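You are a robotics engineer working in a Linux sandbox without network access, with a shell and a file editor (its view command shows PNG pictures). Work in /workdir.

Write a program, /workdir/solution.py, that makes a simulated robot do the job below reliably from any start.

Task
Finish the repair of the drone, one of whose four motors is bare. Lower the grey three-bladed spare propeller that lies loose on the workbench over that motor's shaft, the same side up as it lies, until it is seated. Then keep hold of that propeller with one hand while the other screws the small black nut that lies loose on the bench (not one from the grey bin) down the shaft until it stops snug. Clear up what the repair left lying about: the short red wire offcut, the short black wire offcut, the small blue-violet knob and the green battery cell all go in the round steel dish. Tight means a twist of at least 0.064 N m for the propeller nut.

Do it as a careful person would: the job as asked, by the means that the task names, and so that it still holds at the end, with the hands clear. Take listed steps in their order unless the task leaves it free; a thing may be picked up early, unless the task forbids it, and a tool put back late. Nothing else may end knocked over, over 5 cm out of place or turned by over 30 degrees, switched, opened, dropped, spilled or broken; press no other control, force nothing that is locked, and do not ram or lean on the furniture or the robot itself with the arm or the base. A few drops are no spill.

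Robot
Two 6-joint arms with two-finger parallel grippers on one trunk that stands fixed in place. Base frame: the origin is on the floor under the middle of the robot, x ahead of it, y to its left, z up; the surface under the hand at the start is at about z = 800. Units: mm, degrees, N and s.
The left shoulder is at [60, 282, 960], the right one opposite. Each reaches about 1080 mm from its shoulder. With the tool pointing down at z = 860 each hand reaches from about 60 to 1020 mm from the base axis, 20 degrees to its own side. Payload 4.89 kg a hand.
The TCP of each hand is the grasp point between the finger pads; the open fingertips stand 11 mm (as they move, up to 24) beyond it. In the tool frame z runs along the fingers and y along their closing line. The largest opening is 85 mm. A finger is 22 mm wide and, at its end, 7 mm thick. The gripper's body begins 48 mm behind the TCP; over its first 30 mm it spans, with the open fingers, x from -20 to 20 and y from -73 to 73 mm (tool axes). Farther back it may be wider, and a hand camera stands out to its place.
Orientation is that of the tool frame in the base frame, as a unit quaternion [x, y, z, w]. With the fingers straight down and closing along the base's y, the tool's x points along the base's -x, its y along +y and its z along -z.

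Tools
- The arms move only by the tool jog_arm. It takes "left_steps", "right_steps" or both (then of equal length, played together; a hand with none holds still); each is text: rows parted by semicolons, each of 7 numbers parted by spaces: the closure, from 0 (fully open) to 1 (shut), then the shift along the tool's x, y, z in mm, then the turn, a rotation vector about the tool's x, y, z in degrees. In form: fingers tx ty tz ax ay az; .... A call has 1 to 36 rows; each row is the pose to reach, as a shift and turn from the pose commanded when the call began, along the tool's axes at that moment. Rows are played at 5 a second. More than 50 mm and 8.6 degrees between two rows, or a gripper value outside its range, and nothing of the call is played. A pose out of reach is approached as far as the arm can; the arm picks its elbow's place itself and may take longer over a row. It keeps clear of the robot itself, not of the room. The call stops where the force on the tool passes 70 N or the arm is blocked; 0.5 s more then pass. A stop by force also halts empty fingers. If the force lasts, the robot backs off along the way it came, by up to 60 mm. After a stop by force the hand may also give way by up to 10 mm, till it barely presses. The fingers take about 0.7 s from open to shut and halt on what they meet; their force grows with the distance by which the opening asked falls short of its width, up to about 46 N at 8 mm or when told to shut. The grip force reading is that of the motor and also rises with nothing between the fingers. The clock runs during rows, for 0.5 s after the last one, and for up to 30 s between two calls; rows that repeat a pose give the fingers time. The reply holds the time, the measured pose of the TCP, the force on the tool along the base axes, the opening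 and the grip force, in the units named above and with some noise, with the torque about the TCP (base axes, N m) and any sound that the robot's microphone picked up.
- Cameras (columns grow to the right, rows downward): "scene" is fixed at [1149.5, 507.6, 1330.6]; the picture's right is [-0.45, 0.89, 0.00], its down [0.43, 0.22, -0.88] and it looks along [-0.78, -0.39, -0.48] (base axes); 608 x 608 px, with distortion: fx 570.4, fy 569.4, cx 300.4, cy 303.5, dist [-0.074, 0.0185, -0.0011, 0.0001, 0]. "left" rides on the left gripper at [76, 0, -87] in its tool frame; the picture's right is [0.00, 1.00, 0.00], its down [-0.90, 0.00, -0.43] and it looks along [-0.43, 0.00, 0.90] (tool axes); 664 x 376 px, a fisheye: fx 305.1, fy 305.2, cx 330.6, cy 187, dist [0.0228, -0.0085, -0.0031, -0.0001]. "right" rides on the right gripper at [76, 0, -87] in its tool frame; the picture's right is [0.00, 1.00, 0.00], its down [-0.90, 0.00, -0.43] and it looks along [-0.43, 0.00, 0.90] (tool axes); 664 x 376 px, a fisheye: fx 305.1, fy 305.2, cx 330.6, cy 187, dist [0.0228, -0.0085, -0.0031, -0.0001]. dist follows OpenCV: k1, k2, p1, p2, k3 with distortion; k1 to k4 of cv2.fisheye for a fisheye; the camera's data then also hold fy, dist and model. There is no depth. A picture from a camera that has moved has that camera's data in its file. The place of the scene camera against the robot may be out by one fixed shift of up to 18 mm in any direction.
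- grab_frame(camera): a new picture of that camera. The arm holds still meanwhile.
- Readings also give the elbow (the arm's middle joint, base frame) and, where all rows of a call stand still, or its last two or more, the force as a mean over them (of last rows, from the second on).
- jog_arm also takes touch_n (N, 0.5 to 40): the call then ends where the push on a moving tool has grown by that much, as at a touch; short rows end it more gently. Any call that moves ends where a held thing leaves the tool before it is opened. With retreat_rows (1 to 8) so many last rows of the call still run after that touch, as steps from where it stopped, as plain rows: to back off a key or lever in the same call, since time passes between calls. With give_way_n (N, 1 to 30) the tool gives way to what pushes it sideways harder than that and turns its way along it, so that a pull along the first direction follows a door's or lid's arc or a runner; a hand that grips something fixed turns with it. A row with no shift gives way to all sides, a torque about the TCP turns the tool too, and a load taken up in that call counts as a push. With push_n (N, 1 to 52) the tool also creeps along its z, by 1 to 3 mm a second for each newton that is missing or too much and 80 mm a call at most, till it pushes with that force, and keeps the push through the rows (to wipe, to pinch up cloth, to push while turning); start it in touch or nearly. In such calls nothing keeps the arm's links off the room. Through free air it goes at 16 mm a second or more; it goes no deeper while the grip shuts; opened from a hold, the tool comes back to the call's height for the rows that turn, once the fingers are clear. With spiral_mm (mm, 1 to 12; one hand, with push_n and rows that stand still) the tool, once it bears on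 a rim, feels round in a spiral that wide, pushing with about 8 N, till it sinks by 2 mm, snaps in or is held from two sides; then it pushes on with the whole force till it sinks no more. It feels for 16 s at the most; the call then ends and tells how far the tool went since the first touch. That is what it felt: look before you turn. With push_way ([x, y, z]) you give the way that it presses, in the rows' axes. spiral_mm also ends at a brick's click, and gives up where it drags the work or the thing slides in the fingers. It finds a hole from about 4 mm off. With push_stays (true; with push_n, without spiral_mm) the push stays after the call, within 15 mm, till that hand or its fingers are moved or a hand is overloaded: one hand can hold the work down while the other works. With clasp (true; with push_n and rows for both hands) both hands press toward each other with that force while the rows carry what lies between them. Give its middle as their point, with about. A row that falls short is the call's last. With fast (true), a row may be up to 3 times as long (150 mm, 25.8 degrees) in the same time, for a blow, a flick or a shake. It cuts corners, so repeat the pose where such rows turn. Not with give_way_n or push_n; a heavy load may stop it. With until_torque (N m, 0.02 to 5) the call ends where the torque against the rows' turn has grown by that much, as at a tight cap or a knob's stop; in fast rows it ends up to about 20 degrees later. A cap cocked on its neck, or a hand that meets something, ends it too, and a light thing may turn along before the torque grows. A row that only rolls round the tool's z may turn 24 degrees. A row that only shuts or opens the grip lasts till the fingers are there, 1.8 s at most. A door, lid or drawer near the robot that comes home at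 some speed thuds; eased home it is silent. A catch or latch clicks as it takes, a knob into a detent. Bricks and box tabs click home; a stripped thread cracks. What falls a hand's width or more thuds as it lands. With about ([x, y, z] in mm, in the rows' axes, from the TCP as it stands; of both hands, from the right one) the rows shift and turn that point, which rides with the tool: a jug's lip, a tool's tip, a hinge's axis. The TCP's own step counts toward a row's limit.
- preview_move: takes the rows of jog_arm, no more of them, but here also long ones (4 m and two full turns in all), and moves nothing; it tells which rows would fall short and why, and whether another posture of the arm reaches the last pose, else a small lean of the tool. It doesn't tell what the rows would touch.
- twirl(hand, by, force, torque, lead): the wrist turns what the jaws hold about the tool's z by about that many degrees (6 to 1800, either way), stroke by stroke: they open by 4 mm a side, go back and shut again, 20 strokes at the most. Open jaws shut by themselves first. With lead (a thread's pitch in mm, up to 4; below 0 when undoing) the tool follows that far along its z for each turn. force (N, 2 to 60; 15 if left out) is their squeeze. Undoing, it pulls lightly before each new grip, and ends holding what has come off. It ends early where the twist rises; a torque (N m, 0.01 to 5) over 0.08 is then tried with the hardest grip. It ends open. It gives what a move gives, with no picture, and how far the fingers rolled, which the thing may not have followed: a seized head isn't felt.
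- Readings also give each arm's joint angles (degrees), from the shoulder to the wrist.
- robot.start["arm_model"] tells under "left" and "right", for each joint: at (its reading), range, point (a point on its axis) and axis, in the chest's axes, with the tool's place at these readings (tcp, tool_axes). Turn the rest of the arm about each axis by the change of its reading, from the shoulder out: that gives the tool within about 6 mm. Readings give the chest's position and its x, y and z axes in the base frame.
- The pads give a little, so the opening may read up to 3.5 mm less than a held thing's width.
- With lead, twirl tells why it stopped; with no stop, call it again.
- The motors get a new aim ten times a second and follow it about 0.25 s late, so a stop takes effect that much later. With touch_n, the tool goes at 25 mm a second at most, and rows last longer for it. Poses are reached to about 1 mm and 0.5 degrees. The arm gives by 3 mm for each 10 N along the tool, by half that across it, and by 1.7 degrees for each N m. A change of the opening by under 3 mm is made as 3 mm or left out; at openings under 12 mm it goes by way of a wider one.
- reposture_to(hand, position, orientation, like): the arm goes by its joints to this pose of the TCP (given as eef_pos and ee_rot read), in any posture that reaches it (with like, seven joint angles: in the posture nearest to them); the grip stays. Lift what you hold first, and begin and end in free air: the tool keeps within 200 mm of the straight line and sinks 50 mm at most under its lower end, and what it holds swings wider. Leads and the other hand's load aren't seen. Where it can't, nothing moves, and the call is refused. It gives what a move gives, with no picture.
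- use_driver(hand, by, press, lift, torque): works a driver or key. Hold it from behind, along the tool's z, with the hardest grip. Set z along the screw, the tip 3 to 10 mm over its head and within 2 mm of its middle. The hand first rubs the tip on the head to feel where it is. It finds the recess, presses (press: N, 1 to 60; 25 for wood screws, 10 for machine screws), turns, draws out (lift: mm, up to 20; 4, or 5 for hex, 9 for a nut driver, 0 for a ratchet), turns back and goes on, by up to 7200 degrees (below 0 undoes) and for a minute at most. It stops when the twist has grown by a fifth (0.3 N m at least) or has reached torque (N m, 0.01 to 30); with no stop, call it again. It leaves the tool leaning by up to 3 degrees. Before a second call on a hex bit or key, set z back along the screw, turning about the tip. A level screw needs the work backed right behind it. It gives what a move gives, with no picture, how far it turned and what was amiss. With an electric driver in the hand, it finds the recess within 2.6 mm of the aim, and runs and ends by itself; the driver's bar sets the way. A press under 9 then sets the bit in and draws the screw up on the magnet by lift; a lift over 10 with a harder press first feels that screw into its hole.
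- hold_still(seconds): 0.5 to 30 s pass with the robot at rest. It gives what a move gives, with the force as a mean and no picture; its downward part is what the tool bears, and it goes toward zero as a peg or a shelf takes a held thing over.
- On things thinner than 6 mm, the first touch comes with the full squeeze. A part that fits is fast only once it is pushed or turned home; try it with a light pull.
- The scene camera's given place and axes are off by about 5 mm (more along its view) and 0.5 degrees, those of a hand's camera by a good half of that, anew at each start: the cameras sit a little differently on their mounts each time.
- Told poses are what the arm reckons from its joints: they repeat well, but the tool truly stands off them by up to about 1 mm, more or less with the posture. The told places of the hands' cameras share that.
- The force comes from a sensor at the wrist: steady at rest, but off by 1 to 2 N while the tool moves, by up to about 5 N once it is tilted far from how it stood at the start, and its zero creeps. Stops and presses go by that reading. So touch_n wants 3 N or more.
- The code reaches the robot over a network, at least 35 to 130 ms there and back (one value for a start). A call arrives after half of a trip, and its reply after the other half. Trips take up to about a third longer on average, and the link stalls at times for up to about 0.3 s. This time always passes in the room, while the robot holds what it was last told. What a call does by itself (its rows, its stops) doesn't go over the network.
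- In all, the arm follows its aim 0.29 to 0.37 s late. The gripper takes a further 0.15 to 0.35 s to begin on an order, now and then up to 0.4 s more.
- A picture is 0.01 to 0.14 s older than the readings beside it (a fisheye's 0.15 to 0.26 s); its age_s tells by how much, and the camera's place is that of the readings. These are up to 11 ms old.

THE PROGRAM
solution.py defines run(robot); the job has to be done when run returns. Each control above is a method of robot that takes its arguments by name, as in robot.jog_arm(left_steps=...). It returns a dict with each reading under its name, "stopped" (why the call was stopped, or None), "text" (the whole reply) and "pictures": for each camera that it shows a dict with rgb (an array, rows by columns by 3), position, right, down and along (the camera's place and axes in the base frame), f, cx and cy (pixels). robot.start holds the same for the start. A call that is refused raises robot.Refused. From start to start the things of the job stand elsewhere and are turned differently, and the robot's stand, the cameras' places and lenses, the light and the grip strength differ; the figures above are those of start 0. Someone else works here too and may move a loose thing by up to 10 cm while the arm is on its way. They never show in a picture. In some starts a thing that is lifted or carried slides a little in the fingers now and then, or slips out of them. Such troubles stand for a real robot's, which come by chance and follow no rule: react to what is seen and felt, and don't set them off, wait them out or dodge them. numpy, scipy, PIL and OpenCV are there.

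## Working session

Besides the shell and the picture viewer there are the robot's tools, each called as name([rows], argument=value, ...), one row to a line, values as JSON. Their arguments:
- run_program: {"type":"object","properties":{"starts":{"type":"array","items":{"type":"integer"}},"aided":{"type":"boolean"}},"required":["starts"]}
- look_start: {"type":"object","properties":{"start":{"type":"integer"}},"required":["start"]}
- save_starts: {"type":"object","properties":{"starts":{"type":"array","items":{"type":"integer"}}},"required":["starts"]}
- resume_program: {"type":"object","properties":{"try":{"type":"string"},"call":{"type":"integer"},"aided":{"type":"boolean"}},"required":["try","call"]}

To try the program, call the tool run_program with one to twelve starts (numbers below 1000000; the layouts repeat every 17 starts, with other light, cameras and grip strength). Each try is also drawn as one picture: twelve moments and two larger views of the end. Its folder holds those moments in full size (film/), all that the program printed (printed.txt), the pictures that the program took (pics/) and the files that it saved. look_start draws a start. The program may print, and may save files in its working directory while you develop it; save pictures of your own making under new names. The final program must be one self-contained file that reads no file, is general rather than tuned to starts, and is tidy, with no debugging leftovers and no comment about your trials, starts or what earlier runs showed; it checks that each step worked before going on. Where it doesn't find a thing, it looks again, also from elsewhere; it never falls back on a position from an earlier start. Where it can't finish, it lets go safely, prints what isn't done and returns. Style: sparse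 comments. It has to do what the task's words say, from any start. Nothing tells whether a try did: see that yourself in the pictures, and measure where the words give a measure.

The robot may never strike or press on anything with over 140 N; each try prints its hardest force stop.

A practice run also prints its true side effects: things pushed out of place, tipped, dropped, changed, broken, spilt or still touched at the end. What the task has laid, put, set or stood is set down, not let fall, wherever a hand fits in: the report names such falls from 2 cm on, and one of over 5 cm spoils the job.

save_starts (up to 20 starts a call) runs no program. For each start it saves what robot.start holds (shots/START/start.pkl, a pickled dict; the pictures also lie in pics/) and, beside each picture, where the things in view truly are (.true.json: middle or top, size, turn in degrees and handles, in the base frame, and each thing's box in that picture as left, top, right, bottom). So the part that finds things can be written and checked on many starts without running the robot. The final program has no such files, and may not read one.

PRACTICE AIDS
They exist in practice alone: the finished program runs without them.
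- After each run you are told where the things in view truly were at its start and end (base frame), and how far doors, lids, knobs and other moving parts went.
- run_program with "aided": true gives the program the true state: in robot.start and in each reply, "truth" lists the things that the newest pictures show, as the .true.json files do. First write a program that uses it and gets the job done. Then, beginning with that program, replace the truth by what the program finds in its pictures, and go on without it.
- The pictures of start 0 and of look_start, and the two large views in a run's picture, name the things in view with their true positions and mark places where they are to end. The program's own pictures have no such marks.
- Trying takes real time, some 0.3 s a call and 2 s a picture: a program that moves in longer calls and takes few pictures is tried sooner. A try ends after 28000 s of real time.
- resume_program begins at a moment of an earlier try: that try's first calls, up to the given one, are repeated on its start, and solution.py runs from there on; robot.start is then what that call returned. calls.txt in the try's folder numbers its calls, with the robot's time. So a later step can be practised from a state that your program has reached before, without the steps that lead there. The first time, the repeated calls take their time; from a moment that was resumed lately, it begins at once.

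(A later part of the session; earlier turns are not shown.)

```bash
cd /workdir && wc -l src/*.py && cat src/d_job.py
```

```text
   73 src/a_head.py
  257 src/b_see.py
  214 src/c_move.py
  618 src/d_job.py
   61 src/z_dev.py
 1223 total


# ---------------------------------------------------------------- the job

OVERVIEWS = {'left': [(400, 340, 290), (730, 60, 220)],
             'right': [(710, -170, 250), (560, -130, 260), (370, -170, 260)]}
LOOKOUTS = list(itertools.product((250, 420, 590, 760), (-380, -130, 120, 370)))
NUT_HEIGHT = 7.0
THREAD_PITCH = 0.8
THREAD_TURNS = 6
TIGHT = 0.12

# The opening to come with, the fingertips' height, the openings that mean a hold, and the ways to try.
Grip = namedtuple('Grip', 'width tips least most leans shifts')
WIRE_GRIP = Grip(22, 0.0, 2.5, 9, (0, -15, 15, -30, 30), (-13, 13))
GRIPS = {
    'nut': Grip(20, 1.5, 6, 11, (0,), (0,)),
    'red wire': WIRE_GRIP,
    'black wire': WIRE_GRIP,
    'knob': Grip(36, 3.0, 11, 24, (0, -20, 20), (0,)),
    'cell': Grip(33, 3.0, 14, 21, (0, -20, 20), (0,)),
}
# Where each leftover goes: x and y from the dish's middle, and the way it is to lie.
SLOTS = {'red wire': (-7, 22, 90), 'black wire': (-7, -22, 90), 'knob': (-29, 0, 0), 'cell': (22, 0, 90)}
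Rod = namedtuple('Rod', 'start end radius')


def blades(rotor):
    return [Rod(rotor.place, rotor.place + 84 * heading(rotor.angle + turn), 10) for turn in (0, 120, 240)]


def distance_to_line(points, start, end):
    way = end - start
    share = np.clip((points - start) @ way / (way @ way + 1e-9), 0, 1)
    return np.linalg.norm(points - start - share[..., None] * way, axis=-1)


def corner_at(point, yaw, lean, opening):
    """The pose that has the lowest part of the fingertips at a point."""
    axes = pointing_down(yaw, lean)
    return point + 11 * np.sign(lean) * axes[:, 0] - finger_reach(opening) * axes[:, 2], axes


def hub_grip(hub, blade):
    """The tool leans so that its fingers' corners fit between the blades' roots."""
    return corner_at(at_height(hub, BENCH + 1.5) + heading(blade - 14), blade + 166, 30, 13)


def blade_grip(shaft, blade):
    """From the blade's tip, one finger over it and one under it, rolled to its pitch."""
    out = heading(blade)
    normal = np.sin(np.radians(20)) * heading(blade + 90) + np.cos(np.radians(20)) * UP
    sin, cos = np.sin(np.radians(50)), np.cos(np.radians(50))
    x, z = cos * out - sin * normal, -sin * out - cos * normal
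    return at_height(shaft, MOTOR_TOP + 6.7) + 56 * out + 11 * x - 12 * z, np.array([x, np.cross(z, x), z]).T


class Job:
    def __init__(self, robot):
        self.robot = robot
        readings = dict(robot.start)
        self.left, self.right = Hand(robot, 'left', readings), Hand(robot, 'right', readings)
        self.last_seen = {}
        self.lifted = set()
        self.rods = []
        self.nut_turns = 0.0
        self.shaft = self.rotor = self.dish = None

    # ------------------------------------------------------------ finding

    @property
    def overviews(self):
        return self.left.overviews + self.right.overviews

    def survey(self):
        self.right.park()
        for hand in (self.left, self.right):
            hand.overviews = []
            for x, y, height in OVERVIEWS[hand.side]:
                hand.travel(np.array([x, y, BENCH + height], float), pointing_down())
                hand.overviews.append(hand.look())
            hand.park()
        rotors = [find_rotor([view], view.centre + [50, 0, 0], 170, MOTOR_TOP + 6) for view in self.overviews[1:3]]
        self.rods = blades(max(rotors, key=lambda rotor: rotor.score))

    def candidates(self, views, name):
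        """What may be the named thing in these views, the likeliest first."""
        if name in KINDS:
            found = [thing for view in views for thing in view.things(name)]
        else:
            found = [spot(view, name, view.centre, 0.65 * view.half) for view in views]
        found = [thing for thing in found if thing and self.workable(name, thing.place)]
        found.sort(key=lambda thing: apart(thing.place, self.shaft) if name == 'nut' else -thing.score)
        return [thing.place for thing in found]

    def workable(self, name, place):
        if name in SLOTS and apart(place, self.dish) < DISH_RADIUS:
            return False
        return 200 < place[0] < 900 and abs(place[1]) < (560 if name == 'propeller' else 480)

    def guesses(self, hand, name):
        """Places to look at: where it last was, what the overviews show, then a search of the bench."""
        if name in self.last_seen:
            yield self.last_seen[name]
        yield from self.candidates(self.overviews if name in KINDS else hand.overviews, name)[:5]
        middle = self.last_seen.get(name, hand.place)
        for x, y in [middle[:2], *sorted(LOOKOUTS, key=lambda lookout: apart(lookout, middle))]:
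            pose = np.array([x, y, BENCH + 230]), pointing_down()
            if hand.can_travel(*pose):
                hand.travel(*pose)
                yield from self.candidates([hand.look()], name)[:2]

    def view_of(self, hand, place, twist=0, back=0, height=CRUISE):
        """Looks at a place with the wrist rolled by twist, or by less where the arm cannot."""
        hand.width = 85.0
        for share in (1, 0.7, 0.4, 0):
            yaw = hand.facing(place) + share * twist
            pose = at_height(place - back * heading(yaw), height), pointing_down(yaw)
            if hand.can_travel(*pose):
                hand.travel(*pose)
                return hand.look()
        raise OutOfReach('the hand cannot get there')

    def locate(self, hand, name):
        """Finds a thing and looks at it from all round; gives it with the views."""
        tried = []
        for guess in self.guesses(hand, name):
            visits = sum(apart(guess, place) < 25 for place in tried)
            if visits >= 2:
                continue
            tried.append(guess)
            with suppress(OutOfReach):
                views = [self.view_of(hand, guess, 60 * visits)]
                first = spot(views[0], name, guess, 120)
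                if first and self.workable(name, first.place):
                    marks = self.look_round(hand, name, first.place, views)
                    if len(marks) >= 2:
                        return self.agreed(hand, name, marks), [View(view.picture, hand.mount) for view in views]
        raise Trouble('it is nowhere to be seen')

    def look_round(self, hand, name, place, views):
        marks = [(views[0], spot(views[0], name, place, 8))]
        for twist in (120, -120, -60, 60):
            if len(views) >= 3 and sum(thing is not None for _, thing in marks) >= 2:
                break
            views.append(self.view_of(hand, place, twist, 45))
            marks.append((views[-1], spot(views[-1], name, place, 10 if hand.calibrated else 16)))
        return [(view, thing) for view, thing in marks if thing]

    def agreed(self, hand, name, marks):
        places = np.array([thing.place for _, thing in marks])
        if name == 'propeller':
            places = np.array([find_hub(view, at_height(thing.place, BENCH + HUB_HEIGHT), 5).place
                               for view, thing in marks])
        place = places.mean(0)
        if name in ('motor', 'red wire', 'black wire') and not hand.calibrated and len(marks) >= 3:
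            place[:2] = hand.calibrate([(view, thing.place) for view, thing in marks])
        period = 120 if name == 'propeller' else 180
        turns = sum(np.exp(2j * np.pi * thing.angle / period) for _, thing in marks)
        self.last_seen[name] = place
        return Sighting(place, np.angle(turns) * period / (2 * np.pi), len(marks))

    # ------------------------------------------------------------ keeping clear

    def crowding(self, points, views):
        """A cost for points that come near anything; the last axis but one is summed over."""
        room = np.max([points[..., 2] - TALLEST, *(view.room(points) for view in views)], 0)
        from_above = np.max([room, *(view.room(points) for view in self.overviews)], 0)
        room = np.where(points[..., 2] > BENCH + 30, from_above, room)
        known = np.full(room.shape, 50.0)
        if self.dish is not None:
            section = np.stack([np.linalg.norm(points[..., :2] - self.dish[:2], axis=-1), points[..., 2]], -1)
            room[section[..., 0] < DISH_RADIUS + 15] = 50
            known = distance_to_line(section, np.array([FLOOR_RADIUS, DISH_FLOOR]), np.array([DISH_RADIUS, DISH_RIM]))
        for rod in self.rods:
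            known = np.minimum(known, distance_to_line(points, rod.start, rod.end) - rod.radius)
        return (np.clip(6 - room, 0, 12) ** 2 + 5 * np.clip(7 - known, 0, None) ** 2).sum(-1)

    def roomiest(self, hand, options, width, views):
        """The best of (place, axes, cost) for coming down along the fingers."""
        shape = hand_points(width)
        shape = np.concatenate([shape, shape[shape[:, 2] < -17] - [0, 0, 25]])
        options = [option for option in options if abs(hand.twist(*option[:2])) <= TWIST_LIMIT]
        costs = self.crowding(np.array([place + shape @ axes.T for place, axes, _ in options]), views)
        for k in np.argsort(costs + [option[2] for option in options]):
            if hand.can_travel(*options[k][:2]):
                return options[k][:2]
        raise OutOfReach('the hand cannot get there')

    # ------------------------------------------------------------ picking up

    def grips(self, hand, name, thing):
        """Ways to take a small thing. A bent wire is taken by one of its straight halves."""
        grip = GRIPS[name]
        if name in ('nut', 'knob'):
            yaws = [(hand.facing(thing.place) + twist, abs(twist) / 10) for twist in range(-135, 136, 15)]
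        else:
            yaws = [(thing.angle + turn + skew, 6 * abs(skew)) for turn in (0, 180) for skew in (0, -15, 15)]
        for (yaw, cost), lean, shift in itertools.product(yaws, grip.leans, grip.shifts):
            aim = at_height(thing.place, BENCH + grip.tips) + shift * heading(thing.angle)
            place, axes = corner_at(aim + 4 * np.sign(lean) * heading(yaw), yaw, lean, grip.least)
            yield place, axes, cost + 3 * abs(lean) + abs(hand.twist(place, axes)) / 20

    def come_down(self, hand, place, axes):
        hand.go(place - 8 * axes[:, 2], axes, pace=5, touch_n=8)
        hand.go(place + 3.5 * UP, axes, pace=3, touch_n=8)
        hand.settle(place + 3.5 * UP)

    def take(self, hand, name):
        """Picks a small thing off the bench; gives its sighting and the views of it."""
        thing, views = self.locate(hand, name)
        grip = GRIPS[name]
        place, axes = self.roomiest(hand, self.grips(hand, name, thing), grip.width, views)
        hand.width = grip.width
        hand.travel(place - 50 * axes[:, 2], axes)
        view = hand.look()
        now = spot(view, name, thing.place, 120)
        if apart(now.place, thing.place) > 8 if now else view.room(thing.place[None])[0] > 15:
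            self.last_seen[name] = (now or thing).place
            raise Trouble('it has been moved')
        self.come_down(hand, place, axes)
        if grip.tips:
            hand.go(at_height(hand.place, place[2]), pace=1.5, touch_n=6)
        elif hand.reach(place - 4 * UP, pace=1, touch_n=4) and hand.place[2] > place[2] + 1.4:
            hand.reach(place - 3 * UP, pace=1, touch_n=4)
        hand.grasp(grip.least, grip.most, pressing=not grip.tips)
        self.lifted.add(name)
        hand.go(drawn_back(place, axes, 45), axes, pace=8)
        return thing, views

    # ------------------------------------------------------------ the propeller

    def find_shaft(self):
        motor, views = self.locate(self.left, 'motor')
        views += [self.view_of(self.left, motor.place, twist, 0, BENCH + 125) for twist in (-90, 0, 90)]
        marks = []
        for view in views:
            spokes = spot(view, 'motor', motor.place, 6)
            if spokes:
                top = find_shaft_top(view, spokes.place, 3)
                marks += [(view, spokes.place)] + [(view, top.place)] * (top.score > 0.25)
        if len(marks) < 5:
            raise Trouble('the bare motor is not clear to see')
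        self.shaft = at_height(self.left.calibrate(marks), SHAFT_TOP)

    def take_propeller(self):
        """Gives where the top of the hub is in the tool frame."""
        hand = self.left
        propeller, views = self.locate(hand, 'propeller')
        options = [hub_grip(propeller.place, propeller.angle + turn) for turn in (0, 120, 240)]
        options = [(place, axes, abs(wrap(bearing(axes[:, 1]) - 210)) / 10) for place, axes in options]
        place, axes = self.roomiest(hand, options, 26, views)
        hand.width = 26
        hand.travel(place - 50 * axes[:, 2], axes)
        hub = find_hub(hand.look(), propeller.place, 6)
        if hub.score < 0.25 or apart(hub.place, propeller.place) > 2.5:
            raise Trouble('it has been moved')
        self.come_down(hand, place, axes)
        hand.go(at_height(hand.place, place[2]), pace=1.5, touch_n=6)
        hand.grasp(11, 15)
        self.lifted.add('propeller')
        hub = hand.axes.T @ (propeller.place - hand.place) * [1, 0, 1]
        hand.go(hand.place + 35 * UP, axes, pace=6)
        return hub

    def beside_shaft(self, axes):
        return self.shaft - 45 * heading(bearing(axes[:, 0]) - 35) + (HUB_HEIGHT + 10) * UP

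    def aim_hub(self, hub, axes):
        """Holds the hub beside the shaft and measures both in one picture."""
        hand = self.left
        hand.go(self.beside_shaft(axes) - axes @ hub, axes, pace=15)
        view = hand.look()
        seen = find_hub(view, hand.place + hand.axes @ hub, 7, faint=10)
        motor = spot(view, 'motor', self.shaft, 10)
        if seen.score < 0.2:
            raise Trouble('the hub has shifted in the fingers')
        if not motor:
            self.shaft = None
            raise Trouble('the motor is not where it was')
        self.shaft = at_height(motor.place, SHAFT_TOP)
        return hand.axes.T @ (seen.place - hand.place) + [0.4, 0, 0]

    def lower_onto_shaft(self, foot, axes, depth, least):
        """Lowers a held bore, whose foot is a point of the tool, over the shaft; gives how far it sank, or 0."""
        hand = self.left

        def sunk():
            return SHAFT_TOP - (hand.place + hand.axes @ foot)[2]

        hand.go(self.shaft + 7 * UP - axes @ foot, axes, pace=10)
        hand.settle(self.shaft + 3 * UP, foot)
        rest = hand.force[2]
        hand.reach(hand.place - (depth - sunk()) * UP, pace=1, touch_n=6)
        for feel in ({}, {'spiral_mm': 3}):
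            if sunk() < least:
                hand.press(8, rows=6, **feel)
        bore = at_height(hand.place + hand.axes @ foot, SHAFT_TOP)
        if sunk() < least or apart(bore, self.shaft) > 5:
            hand.nudge(6 * UP)
            caught = hand.force[2] < rest - 4
            if not caught:
                hand.go(hand.place + (sunk() + 10) * UP, pace=5)
                return 0
            hand.nudge(-4 * UP)
        self.shaft = bore
        return max(sunk(), least)

    def press_until_snap(self, rest, most):
        hand = self.left
        for _ in range(12):
            if hand.snapped or hand.force[2] - rest > most:
                break
            hand.nudge(-2.6 * UP, rows=2)
        hand.nudge(0.45 * max(hand.force[2] - rest, 0) * UP)

    def press_hub(self):
        """Pushes the hub home with the fingertips on either side of the shaft."""
        hand = self.left
        axes = pointing_down(hand.facing(self.shaft))
        hand.width = 8.0
        hand.travel(self.shaft + (finger_reach(8) + 7) * UP, axes)
        hand.settle(self.shaft + (finger_reach(8) + 3) * UP)
        rest = hand.force[2]
        hand.reach(hand.place - 14 * UP, pace=1.5, touch_n=6)
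        self.press_until_snap(rest, 48)
        hand.rise()

    def put_on_propeller(self):
        hand = self.left
        hub = self.take_propeller()
        axes = hub_grip(self.shaft, bearing(SHOULDERS['right'] - self.shaft) + 120)[1]
        hand.go(at_height(hand.place, CRUISE), pace=20)
        hand.go(at_height(self.beside_shaft(axes), CRUISE), axes, pace=35)
        rest, hand.snapped = hand.force[2], False
        for _ in range(3):
            hub = self.aim_hub(hub, axes)
            if self.lower_onto_shaft(hub - HUB_HEIGHT * axes.T @ UP, axes, 16, 5):
                break
        else:
            raise Trouble('the hub does not go over the shaft')
        hand.held_width = None
        self.press_until_snap(rest, 28)
        hand.open(26)
        hand.go(hand.place + 40 * UP, pace=10)

    def mounted_propeller(self):
        views = [self.view_of(self.left, self.shaft, twist) for twist in (90, 0)]
        rotor = find_rotor(views, self.shaft, 8, MOTOR_TOP + 5.5, 1.0)
        if rotor.score < 0.25:
            return None
        tops = [find_shaft_top(view, rotor.place, 3) for view in views]
        self.shaft = np.mean([top.place for top in tops if top.score > 0.25] or [self.shaft], 0)
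        return rotor

    def fit_propeller(self):
        if self.shaft is None:
            self.find_shaft()
        if 'propeller' not in self.lifted or not self.mounted_propeller():
            self.put_on_propeller()
        if not self.left.snapped:
            self.press_hub()
        self.rotor = self.mounted_propeller()
        if not self.rotor:
            raise Trouble('the propeller is not on the motor')
        self.rods += blades(self.rotor)
        if not self.left.snapped:
            print('The propeller is on the shaft, but was not heard to snap home.')

    # ------------------------------------------------------------ the nut

    def hold_propeller(self):
        hand = self.right
        towards = bearing(SHOULDERS['right'] - self.shaft)
        place, axes = blade_grip(self.shaft, towards + wrap(self.rotor.angle - towards, 120))
        self.rotor = None
        hand.width = 40
        hand.travel(place - 40 * axes[:, 2], axes)
        hand.go(place, axes, pace=8)
        hand.width = 11
        hand.nudge(0, rows=4)
        if hand.opening < 12.5:
            raise Trouble('the blade is not between the fingers')

    def let_go_of_propeller(self):
        hand = self.right
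        if hand.place[2] < CRUISE - 5:
            hand.open(40)
        hand.park()

    def aim_nut(self, depth, axes):
        """Holds the nut over the shaft and measures both in one picture; gives the nut's foot in the tool."""
        hand = self.left
        hand.travel(at_height(self.shaft, BENCH + 150), axes)
        view = hand.look()
        top = find_shaft_top(view, self.shaft, 3)
        if top.score > 0.25:
            self.shaft = top.place
        offset, clearness = nut_in_fingers(view, hand.place, hand.axes, depth - 3.5)
        if clearness > 0.15 and abs(offset) > 5:
            raise Trouble('the nut has shifted in the fingers')
        return np.array([offset if clearness > 0.15 else 0.0, 0.0, depth])

    def nut_lies_on_side(self):
        """Feels how tall the nut stands on the bench."""
        hand = self.left
        nut, views = self.locate(hand, 'nut')
        place, axes = self.roomiest(hand, self.grips(hand, 'nut', nut), GRIPS['nut'].width, views)
        hand.width = 0.0
        hand.travel(place + 15 * UP, axes)
        hand.reach(place + 4 * UP, pace=1, touch_n=4)
        return hand.place[2] - finger_reach(0) > BENCH + NUT_HEIGHT + 0.5

    def tip_nut_over(self):
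        """Lets the held nut down on open bench at a steep lean, so that it comes to lie another way."""
        hand = self.left
        spots = [np.array([x, y, BENCH + 1]) for x in range(360, 561, 40) for y in range(20, 421, 40)]
        options = [(*corner_at(point, hand.facing(point) + twist, 60, 9), 0)
                   for point in spots for twist in (-90, -45, 0, 45, 90)]
        hand.rise()
        place, axes = self.roomiest(hand, options, 60, self.overviews)
        hand.travel(at_height(place, CRUISE), axes)
        hand.go(place + 25 * UP, axes, pace=15)
        hand.set_down(place, axes)
        self.last_seen['nut'] = place + finger_reach(9) * axes[:, 2]
        hand.go(at_height(place, CRUISE), pace=15)

    def put_on_nut(self, axes):
        hand = self.left
        for _ in range(8):
            if 'nut' not in self.lifted or not self.nut_lies_on_side():
                break
            self.take(hand, 'nut')
            self.tip_nut_over()
        self.take(hand, 'nut')
        depth, self.nut_turns = hand.taken_at[0][2] - BENCH, 0.0
        hand.travel(at_height(self.shaft + [0, 100, 0], CRUISE), axes)
        self.hold_propeller()
        for _ in range(3):
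            sunk = self.lower_onto_shaft(self.aim_nut(depth, axes), axes, 8.5, 2.6)
            if sunk > 7:
                hand.rise()
                self.let_go_of_propeller()
                self.tip_nut_over()
                raise Trouble('it was upside down and passed the thread')
            if sunk:
                return
        raise Trouble('the nut does not go over the shaft')

    def nut_level(self, turns):
        """The TCP's place for gripping the nut after so many turns."""
        to_go = THREAD_PITCH * np.clip(THREAD_TURNS - turns, 0, THREAD_TURNS)
        return at_height(self.shaft, MOTOR_TOP + HUB_HEIGHT + to_go + GRIPS['nut'].tips + finger_reach(9))

    def nut_is_on_shaft(self, axes):
        hand = self.left
        hand.width = 20
        hand.travel(self.shaft + (finger_reach(9) + 6) * UP, axes)
        hand.go(self.nut_level(THREAD_TURNS - 1), axes, pace=2, touch_n=6)
        hand.open(0)
        width = hand.opening
        hand.open(16)
        return width > 6.5

    def turn_nut(self, degrees):
        """Tells whether the nut came to a stop."""
        hand = self.left
        stopped = hand.use(self.robot.twirl, hand='left', by=degrees, force=20, torque=TIGHT,
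                           lead=float(np.copysign(THREAD_PITCH, degrees)))
        self.nut_turns += np.copysign(hand.readings['fingers rolled'], degrees) / 360
        if stopped and 'twist' not in stopped:
            raise Trouble(stopped)
        return bool(stopped)

    def screw_down(self):
        hand, eased = self.left, False
        hand.open(16)
        for _ in range(6):
            hand.settle(self.nut_level(self.nut_turns))
            if self.turn_nut(1080):
                if eased or self.nut_turns > THREAD_TURNS - 1.5:
                    return
                self.turn_nut(-270)
                eased = True
        raise Trouble('the nut does not get tight')

    def fit_nut(self):
        axes = pointing_down(bearing(SHOULDERS['right'] - self.shaft) + 95)
        self.rotor = self.rotor or self.mounted_propeller()
        if not self.rotor:
            raise Trouble('the propeller is not on the motor')
        if 'nut' in self.lifted and self.nut_is_on_shaft(axes):
            self.hold_propeller()
        else:
            self.put_on_nut(axes)
        self.screw_down()
        self.left.rise()
        self.let_go_of_propeller()

    # ------------------------------------------------------------ clearing up

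    def placings(self, name, middle):
        """Poses of the loaded right hand that put the thing's middle near its slot in the dish."""
        hand = self.right
        lean = np.degrees(np.arcsin(hand.taken_at[1][2, 0]))
        x, y, direction = SLOTS[name]
        for share, turn, skew in itertools.product((1, 0.8, 0.5), (0, 180), (0, -15, 15, -45, 45, 90)):
            axes = pointing_down(direction + turn + skew, lean)
            place = at_height(self.dish + [share * x, share * y, 0], DISH_FLOOR + KINDS[name].height) - axes @ middle
            roll = abs(hand.twist(place, axes) - hand.twist(hand.place, hand.axes))
            yield place, axes, 300 * (1 - share) + 3 * abs(skew) + roll / 20

    def carry(self, place, axes, views):
        """Takes what the right hand holds to over a pose, low and over bare bench where it can."""
        hand = self.right
        shape = np.concatenate([hand_points(hand.opening), [(x, 0, 24) for x in (-35, -20, 20, 35)]])
        for lift, detour in [*itertools.product((0, 25), (0, -60, 60, -120, 120)), (65, 0)]:
            start = drawn_back(hand.place, hand.axes, lift), hand.axes
            goal = drawn_back(place, axes, max(start[0][2] - place[2], 35)), axes
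            direct = hand.route(start, goal, 10)
            halfway, half_turned = direct[len(direct) // 2]
            halfway = halfway + detour * heading(bearing(goal[0] - start[0]) + 90), half_turned
            poses = hand.route(start, halfway, 10) + hand.route(halfway, goal, 10)
            if self.crowding(np.array([p + shape @ a.T for p, a in poses]), views).max() < 20:
                break
        for pose in [start] * (lift > 0) + [halfway] * (detour != 0) + [goal]:
            hand.go(*pose, pace=25)

    def follow_dish(self, view):
        """Tells whether the dish still stands where it did, and keeps track of it."""
        dish = find_dish(view, self.dish, 110)
        if dish.score < 0.27:
            self.dish = None
            raise Trouble('the dish is not where it was')
        stayed = apart(dish.place, self.dish) < 5
        if not stayed:
            self.dish = self.last_seen['dish'] = dish.place
        return stayed

    def lies_in_dish(self, name):
        kind = KINDS[name]
        for twist in (0, 120):
            view = self.view_of(self.right, self.dish, twist)
            self.follow_dish(view)
            x, y = square(view.half + 1e-6, view.step)
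            middle = view.slide(at_height(self.dish, DISH_FLOOR + kind.height), BENCH) - view.centre
            mask = view.colours[kind.colour]
            if kind.colour == 'dark':
                light = view.tint.mean(2)
                mask = mask & (light < 0.65 * cv2.morphologyEx(light, cv2.MORPH_CLOSE, disc(5 / view.step)))
            mask = mask & (np.hypot(x - middle[0], y - middle[1]) < FLOOR_RADIUS)
            if patches(mask, 0.6 * kind.length[0] * kind.thickness[0] / view.step ** 2).any():
                return True
        return False

    def clear_away(self, name):
        hand = self.right
        if self.dish is None:
            self.dish = self.locate(hand, 'dish')[0].place
        if name in self.lifted and self.lies_in_dish(name):
            return
        thing, views = self.take(hand, name)
        middle = hand.taken_at[1].T @ (thing.place - hand.taken_at[0]) * [1, 0, 1]
        for _ in range(3):
            place, axes = self.roomiest(hand, self.placings(name, middle), hand.opening + 8, views)
            self.carry(place, axes, views)
            views.append(hand.look())
            if self.follow_dish(views[-1]):
                break
        else:
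            raise Trouble('the dish is not clear to see')
        hand.set_down(place, axes)
        if not self.lies_in_dish(name):
            raise Trouble('it is not in the dish')

    # ------------------------------------------------------------ the whole

    def attempt(self, title, step, name=None, tries=8):
        for _ in range(tries):
            try:
                step()
                return True
            except (Trouble, self.robot.Refused) as trouble:
                print(f'{title}: {trouble}')
                if isinstance(trouble, Slipped):
                    self.last_seen[name] = (self.right if name in SLOTS else self.left).place
                self.get_clear(name)
        print(f'NOT DONE: {title}')
        return False

    def get_clear(self, name):
        for _ in range(3):
            try:
                if name == 'nut':
                    if self.left.held_width is None:
                        self.left.back_off()
                    self.left.rise()
                    self.let_go_of_propeller()
                self.left.back_off()
                self.right.back_off()
                return
            except (Trouble, self.robot.Refused) as trouble:
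                print(f'getting clear: {trouble}')

    def run(self):
        self.attempt('look over the bench', self.survey)
        if self.attempt('fit the propeller', self.fit_propeller, 'propeller'):
            self.attempt('screw down the nut', self.fit_nut, 'nut')
        else:
            print('NOT DONE: screw down the nut')
        self.attempt('move the left hand away', self.left.park)
        for name in SLOTS:
            self.attempt(f'put the {name} in the dish', lambda: self.clear_away(name), name)
        self.attempt('move the right hand away', self.right.park)


def run(robot):
    Job(robot).run()
```

```bash
cd /workdir && cat src/a_head.py src/b_see.py
```

```text
"""Fits the spare propeller and its nut to the drone, then clears the leftovers into the dish."""
import itertools
from collections import namedtuple
from contextlib import suppress
from functools import cached_property

import cv2
import numpy as np
from scipy import ndimage, optimize
from scipy.spatial.transform import Rotation

BENCH = 800.0
UP = np.array([0.0, 0.0, 1.0])
MOTOR_TOP = BENCH + 67.5
SHAFT_TOP = BENCH + 84.5
HUB_HEIGHT = 8.0
DISH_RIM = BENCH + 30.0
DISH_RADIUS = 64.0
DISH_FLOOR = BENCH + 14.0
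FLOOR_RADIUS = 53.7
TALLEST = BENCH + 90.0

# alone: the least share of bare bench round the thing.
Kind = namedtuple('Kind', 'colour height length thickness alone')
KINDS = {
    'nut': Kind('dark', 2.0, (7, 16), (5.5, 13), 0.6),
    'red wire': Kind('red', 2.3, (32, 50), (3, 8.5), 0.6),
    'black wire': Kind('dark', 2.3, (32, 50), (3, 8.5), 0.6),
    'knob': Kind('violet', 9.0, (15, 36), (14, 27), 0.35),
    'cell': Kind('green', 9.0, (54, 82), (13, 27), 0.25),
}
Sighting = namedtuple('Sighting', 'place angle score')


class Trouble(Exception):
    """A step cannot go on."""


class Slipped(Trouble):
    """The hand has lost what it held."""


class OutOfReach(Trouble):
    """The arm cannot take a pose."""


def heading(degrees):
    a = np.radians(degrees)
    return np.stack([np.cos(a), np.sin(a), np.zeros_like(a)], -1)


def bearing(vector):
    return float(np.degrees(np.arctan2(vector[1], vector[0])))


def wrap(degrees, period=360.0):
    return (degrees + period / 2) % period - period / 2


def at_height(place, z):
    return np.array([place[0], place[1], z], float)


def apart(a, b):
    return float(np.hypot(a[0] - b[0], a[1] - b[1]))


def pointing_down(yaw=0.0, lean=0.0):
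    """Tool axes, fingers down; lean tips the wrist away from the camera's side."""
    turn = Rotation.from_euler('z', yaw, degrees=True).as_matrix()
    tip = Rotation.from_euler('y', lean, degrees=True).as_matrix()
    return turn @ np.diag([-1.0, 1.0, -1.0]) @ tip


# ---------------------------------------------------------------- seeing

class View:
    """A picture from a hand camera. mount corrects the camera's told place and axes."""

    def __init__(self, picture, mount):
        self.picture = picture
        told = Rotation.from_matrix(np.array([picture[k] for k in ('right', 'down', 'along')]).T).as_matrix()
        self.origin = np.array(picture['position']) + told @ mount[:3]
        self.axes = told @ Rotation.from_rotvec(mount[3:], degrees=True).as_matrix()
        height = self.origin[2] - BENCH
        self.half = 1.1 * height
        self.step = self.half / 300
        self.centre = self.origin + 0.3 * height * self.axes[:, 2]

    def pixel(self, points):
        p = self.picture
        q = (points - self.origin) @ self.axes
        r = np.hypot(q[..., 0], q[..., 1]) + 1e-9
        t = np.arctan2(r, q[..., 2])
        t = t * np.polyval([*p['dist'][::-1], 1.0], t * t)
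        return q[..., :2] * (t / r)[..., None] * [p['f'], p['fy']] + [p['cx'], p['cy']]

    def slide(self, points, z):
        """Where the lines of sight through the points cross the height z."""
        rays = points - self.origin
        return self.origin + rays * ((z - self.origin[2]) / rays[..., 2:])

    def plan(self, centre, half, step, z):
        """The picture as a plan at the height z (rows along x), and where it holds anything."""
        ticks = np.arange(-half, half + 1e-6, step)
        x, y = np.meshgrid(centre[0] + ticks, centre[1] + ticks, indexing='ij')
        uv = self.pixel(np.stack([x, y, np.full_like(x, z)], -1)).astype(np.float32)
        rgb = np.asarray(self.picture['rgb'])
        seen = ((uv > 2) & (uv < np.array(rgb.shape[1::-1]) - 3)).all(-1)
        image = cv2.remap(rgb, uv[..., 0], uv[..., 1], cv2.INTER_CUBIC, borderMode=cv2.BORDER_REPLICATE)
        return image.astype(np.float32), seen

    @cached_property
    def tint(self):
        """The plan of the bench with colours as shares of the bare bench's; 0 out of view."""
        image, seen = self.plan(self.centre, self.half, self.step, BENCH)
        image = cv2.GaussianBlur(image, (0, 0), 0.7)
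        light = image.mean(2)
        usual = np.median(image[seen & (light >= np.percentile(light[seen], 55))], axis=0)
        share = image / usual
        smooth = cv2.morphologyEx(share.mean(2), cv2.MORPH_GRADIENT, np.ones((7, 7))) < 0.13
        bare = (seen & smooth & (share.min(2) > 0.6) & (np.ptp(share, axis=2) < 0.12)).astype(np.float32)
        spread = 15 / self.step
        weight = cv2.GaussianBlur(bare, (0, 0), spread)[..., None] + 0.002
        local = (cv2.GaussianBlur(share * bare[..., None], (0, 0), spread) + 0.002) / weight
        return share / local * seen[..., None]

    @cached_property
    def colours(self):
        r, g, b = np.moveaxis(self.tint, 2, 0)
        return {
            'red': r - np.maximum(g, b) > 0.14,
            'green': (g - r > 0.14) & (g - b > 0.04),
            'violet': (b - np.maximum(r, g) > 0.16) & (np.abs(g - r) < 0.35 * (b - r)),
            'dark': (self.tint.max(2) < 0.62) & (np.ptp(self.tint, axis=2) < 0.16),
        }

    @cached_property
    def open_bench(self):
        """Distance to the edge of the bare bench; below 0 where the bench is hidden."""
        light = cv2.GaussianBlur(self.tint.mean(2), (0, 0), 1.0)
        relief = cv2.morphologyEx(light, cv2.MORPH_GRADIENT, np.ones((3, 3)))
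        taken = (relief > 0.055) | (np.abs(light - 1) > 0.2) | (np.ptp(self.tint, axis=2) > 0.12)
        taken = cv2.morphologyEx(patches(taken, 40 / self.step ** 2), cv2.MORPH_CLOSE, disc(7 / self.step))
        taken = 1 - patches(taken == 0, 3000 / self.step ** 2)
        return (cv2.distanceTransform(1 - taken, cv2.DIST_L2, 3)
                - cv2.distanceTransform(taken, cv2.DIST_L2, 3)) * self.step

    def room(self, points):
        """Free room round points that have bare bench behind them."""
        cells = (self.slide(points, BENCH)[..., :2] - self.centre[:2] + self.half) / self.step
        room = ndimage.map_coordinates(self.open_bench, np.moveaxis(cells, -1, 0), order=1, cval=-50)
        nearness = (self.origin[2] - points[..., 2]) / (self.origin[2] - BENCH)
        return np.where(nearness > 0.1, room * nearness, -50)

    def place_of(self, cell, z):
        return self.slide(at_height(self.centre[:2] - self.half + np.asarray(cell) * self.step, BENCH), z)

    def steep(self, place):
        return apart(place, self.origin) < self.origin[2] - place[2]

    def things(self, name):
        """Blobs of this kind's colour and size that lie by themselves on the bench."""
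        kind = KINDS[name]
        mask = cv2.morphologyEx(self.colours[kind.colour].astype(np.uint8), cv2.MORPH_CLOSE,
                                disc(1.5 / self.step))
        count, labels, stats, _ = cv2.connectedComponentsWithStats(mask)
        plain = (np.abs(self.tint.mean(2) - 1) < 0.25) & (np.ptp(self.tint, axis=2) < 0.12)
        found = []
        for k in range(1, count):
            if not 30 < stats[k, cv2.CC_STAT_AREA] * self.step ** 2 < 2200:
                continue
            blob = ndimage.binary_fill_holes(labels == k)
            cells = np.argwhere(blob)
            axis = np.linalg.eigh(np.cov(cells.T))[1][:, 1]
            length = (np.ptp(cells @ axis) + 1) * self.step
            thickness = len(cells) * self.step ** 2 / length
            place = self.place_of(cells.mean(0), BENCH + kind.height)
            if (kind.length[0] < length < kind.length[1] and kind.thickness[0] < thickness < kind.thickness[1]
                    and self.steep(place)):
                away = cv2.distanceTransform((~blob).astype(np.uint8), cv2.DIST_L2, 3) * self.step
                alone = plain[(away > 3) & (away < 10)].mean()
                if alone > kind.alone:
                    found.append(Sighting(place, bearing(axis), alone))
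        return found


def disc(radius):
    n = 2 * max(1, int(round(radius))) + 1
    return cv2.getStructuringElement(cv2.MORPH_ELLIPSE, (n, n))


def patches(mask, least):
    """The parts of a mask that have at least so many cells."""
    _, labels, stats, _ = cv2.connectedComponentsWithStats(mask.astype(np.uint8))
    return (mask & (stats[labels, cv2.CC_STAT_AREA] >= least)).astype(np.uint8)


def square(half, step):
    ticks = np.arange(-int(half / step), int(half / step) + 1) * step
    return np.meshgrid(ticks, ticks, indexing='ij')


def correlate(image, kernel):
    return cv2.filter2D(image.astype(np.float32), -1, kernel.astype(np.float32))


def summit(scores, centre, half, step, z):
    """The best place within half of the middle of a square map of scores, and its score."""
    rim = int(round((len(scores) - 1) / 2 - half / step))
    inner = scores[rim:-rim, rim:-rim]
    i, j = np.array(np.unravel_index(np.argmax(inner), inner.shape)) + rim
    top = scores[i, j]
    sides = np.array([[scores[i - 1, j], scores[i + 1, j]], [scores[i, j - 1], scores[i, j + 1]]])
    nudge = 0.5 * (sides[:, 0] - sides[:, 1]) / np.minimum(sides.sum(1) - 2 * top, -1e-9)
    cell = np.array([i, j]) + np.clip(nudge, -1, 1) - (len(scores) - 1) / 2
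    return at_height(centre[:2] + cell * step, z), float(top)


def slopes(view, centre, half, step, z, faint, grey_only=False):
    """Brightness gradients as complex numbers, levelled to about 1 where well above faint."""
    image, seen = view.plan(centre, half, step, z)
    if grey_only:
        share = cv2.GaussianBlur(image, (0, 0), 1.0) / np.percentile(view.picture['rgb'], 70, axis=(0, 1))
        coloured = np.ptp(share, axis=2) > 0.3 * share.max(2) + 0.06
        seen &= cv2.dilate(coloured.astype(np.uint8), disc(5 / step)) == 0
    gx, gy = np.gradient(cv2.GaussianBlur(image.mean(2), (0, 0), 1.0) / step)
    return (gx + 1j * gy) / (np.hypot(gx, gy) + faint) * seen


def doubled(field):
    return field * field / (np.abs(field) + 1e-9)


def agreement(field, kernel):
    return correlate(field.real, kernel.real) + correlate(field.imag, kernel.imag)


def find_circles(view, centre, half, rings, step=0.2, faint=20, grey_only=False):
    """Edges on one upright axis, each (radius, z, 1 if brighter outside, -1 if darker, 0 if either)."""
    reach = max(ring[0] for ring in rings) + 6 * step
    x, y = square(reach, step)
    outward = np.exp(1j * np.arctan2(y, x))
    scores = 0
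    for radius, z, sign in rings:
        field = slopes(view, centre, half + reach, step, z, faint, grey_only)
        band = np.exp(-0.5 * ((np.hypot(x, y) - radius) / (1.5 * step)) ** 2)
        kernel = outward * band / band.sum()
        scores += sign * agreement(field, kernel) if sign else agreement(doubled(field), doubled(kernel))
    place, score = summit(scores / len(rings), centre, half, step, rings[0][1])
    return Sighting(place, 0.0, score)


def find_rotor(views, centre, half, z, step=2.0):
    """The outline of three blades at the height z."""
    field = sum(doubled(slopes(view, centre, half + 90, step, z, 3)) for view in views) / len(views)
    x, y = square(86, step)
    best = Sighting(centre, 0.0, -1.0)
    for angle in np.arange(0, 120, 1.25 * step):
        scores = []
        for blade in np.radians(angle + np.array([0, 120, 240])):
            along, across = x * np.cos(blade) + y * np.sin(blade), y * np.cos(blade) - x * np.sin(blade)
            edge = np.abs(across) - np.interp(along, [20, 35, 55, 80], [7.5, 8.7, 8, 6])
            outline = np.exp(-0.5 * (edge / 1.3) ** 2) * ((along > 20) & (along < 80))
            scores.append(agreement(field, -np.exp(2j * blade) * outline / outline.sum()))
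        place, score = summit((np.mean(scores, 0) + np.min(scores, 0)) / 2, centre, half, step, z)
        if score > best.score:
            best = Sighting(place, float(angle), score)
    return best


def find_spokes(view, centre, half, step=0.3):
    """The six bright spokes on top of a bare motor."""
    image, seen = view.plan(centre, half + 20, step, MOTOR_TOP)
    light = image.mean(2) / np.percentile(np.asarray(view.picture['rgb']), 75)
    light = np.minimum(light, 1.0) * seen
    x, y = square(19, step)
    best = Sighting(centre, 0.0, -1.0)
    for angle in np.arange(0, 60, 10 * step):
        scores = 0
        for spoke in np.radians(angle + np.arange(0, 360, 60)):
            along, across = x * np.cos(spoke) + y * np.sin(spoke), y * np.cos(spoke) - x * np.sin(spoke)
            ridge = (1 - (across / 0.9) ** 2) * np.exp(-0.5 * (across / 0.9) ** 2) * ((along > 7.5) & (along < 15))
            ridge -= np.abs(ridge) * ridge.sum() / np.abs(ridge).sum()
            scores += np.sqrt(np.maximum(correlate(light, ridge / np.abs(ridge).sum()), 0)) / 6
        place, score = summit(scores, centre, half, step, MOTOR_TOP)
        if score > best.score:
            best = Sighting(place, float(angle), score)
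    return best


def find_dish(view, centre, half):
    rings = [(DISH_RADIUS, DISH_RIM, 0), (FLOOR_RADIUS, DISH_FLOOR, 0)]
    return find_circles(view, centre, half, rings, step=1.0, faint=2, grey_only=True)


def find_hub(view, centre, half, faint=20):
    return find_circles(view, centre, half, [(6.85, centre[2], 0), (2.5, centre[2], 0)], faint=faint)


def find_shaft_top(view, centre, half):
    return find_circles(view, centre, half, [(2.4, SHAFT_TOP, -1)], faint=60)


def spot(view, name, near, within):
    """The named thing, if the view shows it that near to a place."""
    if name in KINDS:
        found = [thing for thing in view.things(name) if apart(thing.place, near) < within]
        return min(found, key=lambda thing: apart(thing.place, near), default=None)
    if name == 'motor':
        best, least = find_spokes(view, near, within, 0.3 if within < 30 else 0.6), 0.28
    elif name == 'propeller':
        best, least = find_rotor([view], near, within, BENCH + 5, 1.0 if within < 30 else 2.0), 0.38
    else:
        best, least = find_dish(view, near, within), 0.4
    return best if best.score > least else None


def nut_in_fingers(view, place, axes, depth):
    """Where along the tool's x the held nut darkens the gap between the pads, and how clearly."""
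    x = np.arange(-20, 20, 0.1)
    points = place + np.stack(np.meshgrid(x, [-1.0, 0.0, 1.0], [depth], indexing='ij'), -1)[:, :, 0] @ axes.T
    uv = view.pixel(points).astype(np.float32)
    rgb = np.asarray(view.picture['rgb'])
    light = cv2.remap(rgb, uv[..., 0], uv[..., 1], cv2.INTER_CUBIC).mean((1, 2)) / np.percentile(rgb, 75)
    rise = ndimage.gaussian_filter1d(light, 6, order=1) * 20
    middles, halves = np.meshgrid(np.arange(-9, 9, 0.1), np.arange(5.5, 7.3, 0.1))
    near, far = np.interp(middles + halves, x, rise), -np.interp(middles - halves, x, rise)
    best = np.argmax(near + far)
    return float(middles.flat[best]), float(min(near.flat[best], far.flat[best]))
```

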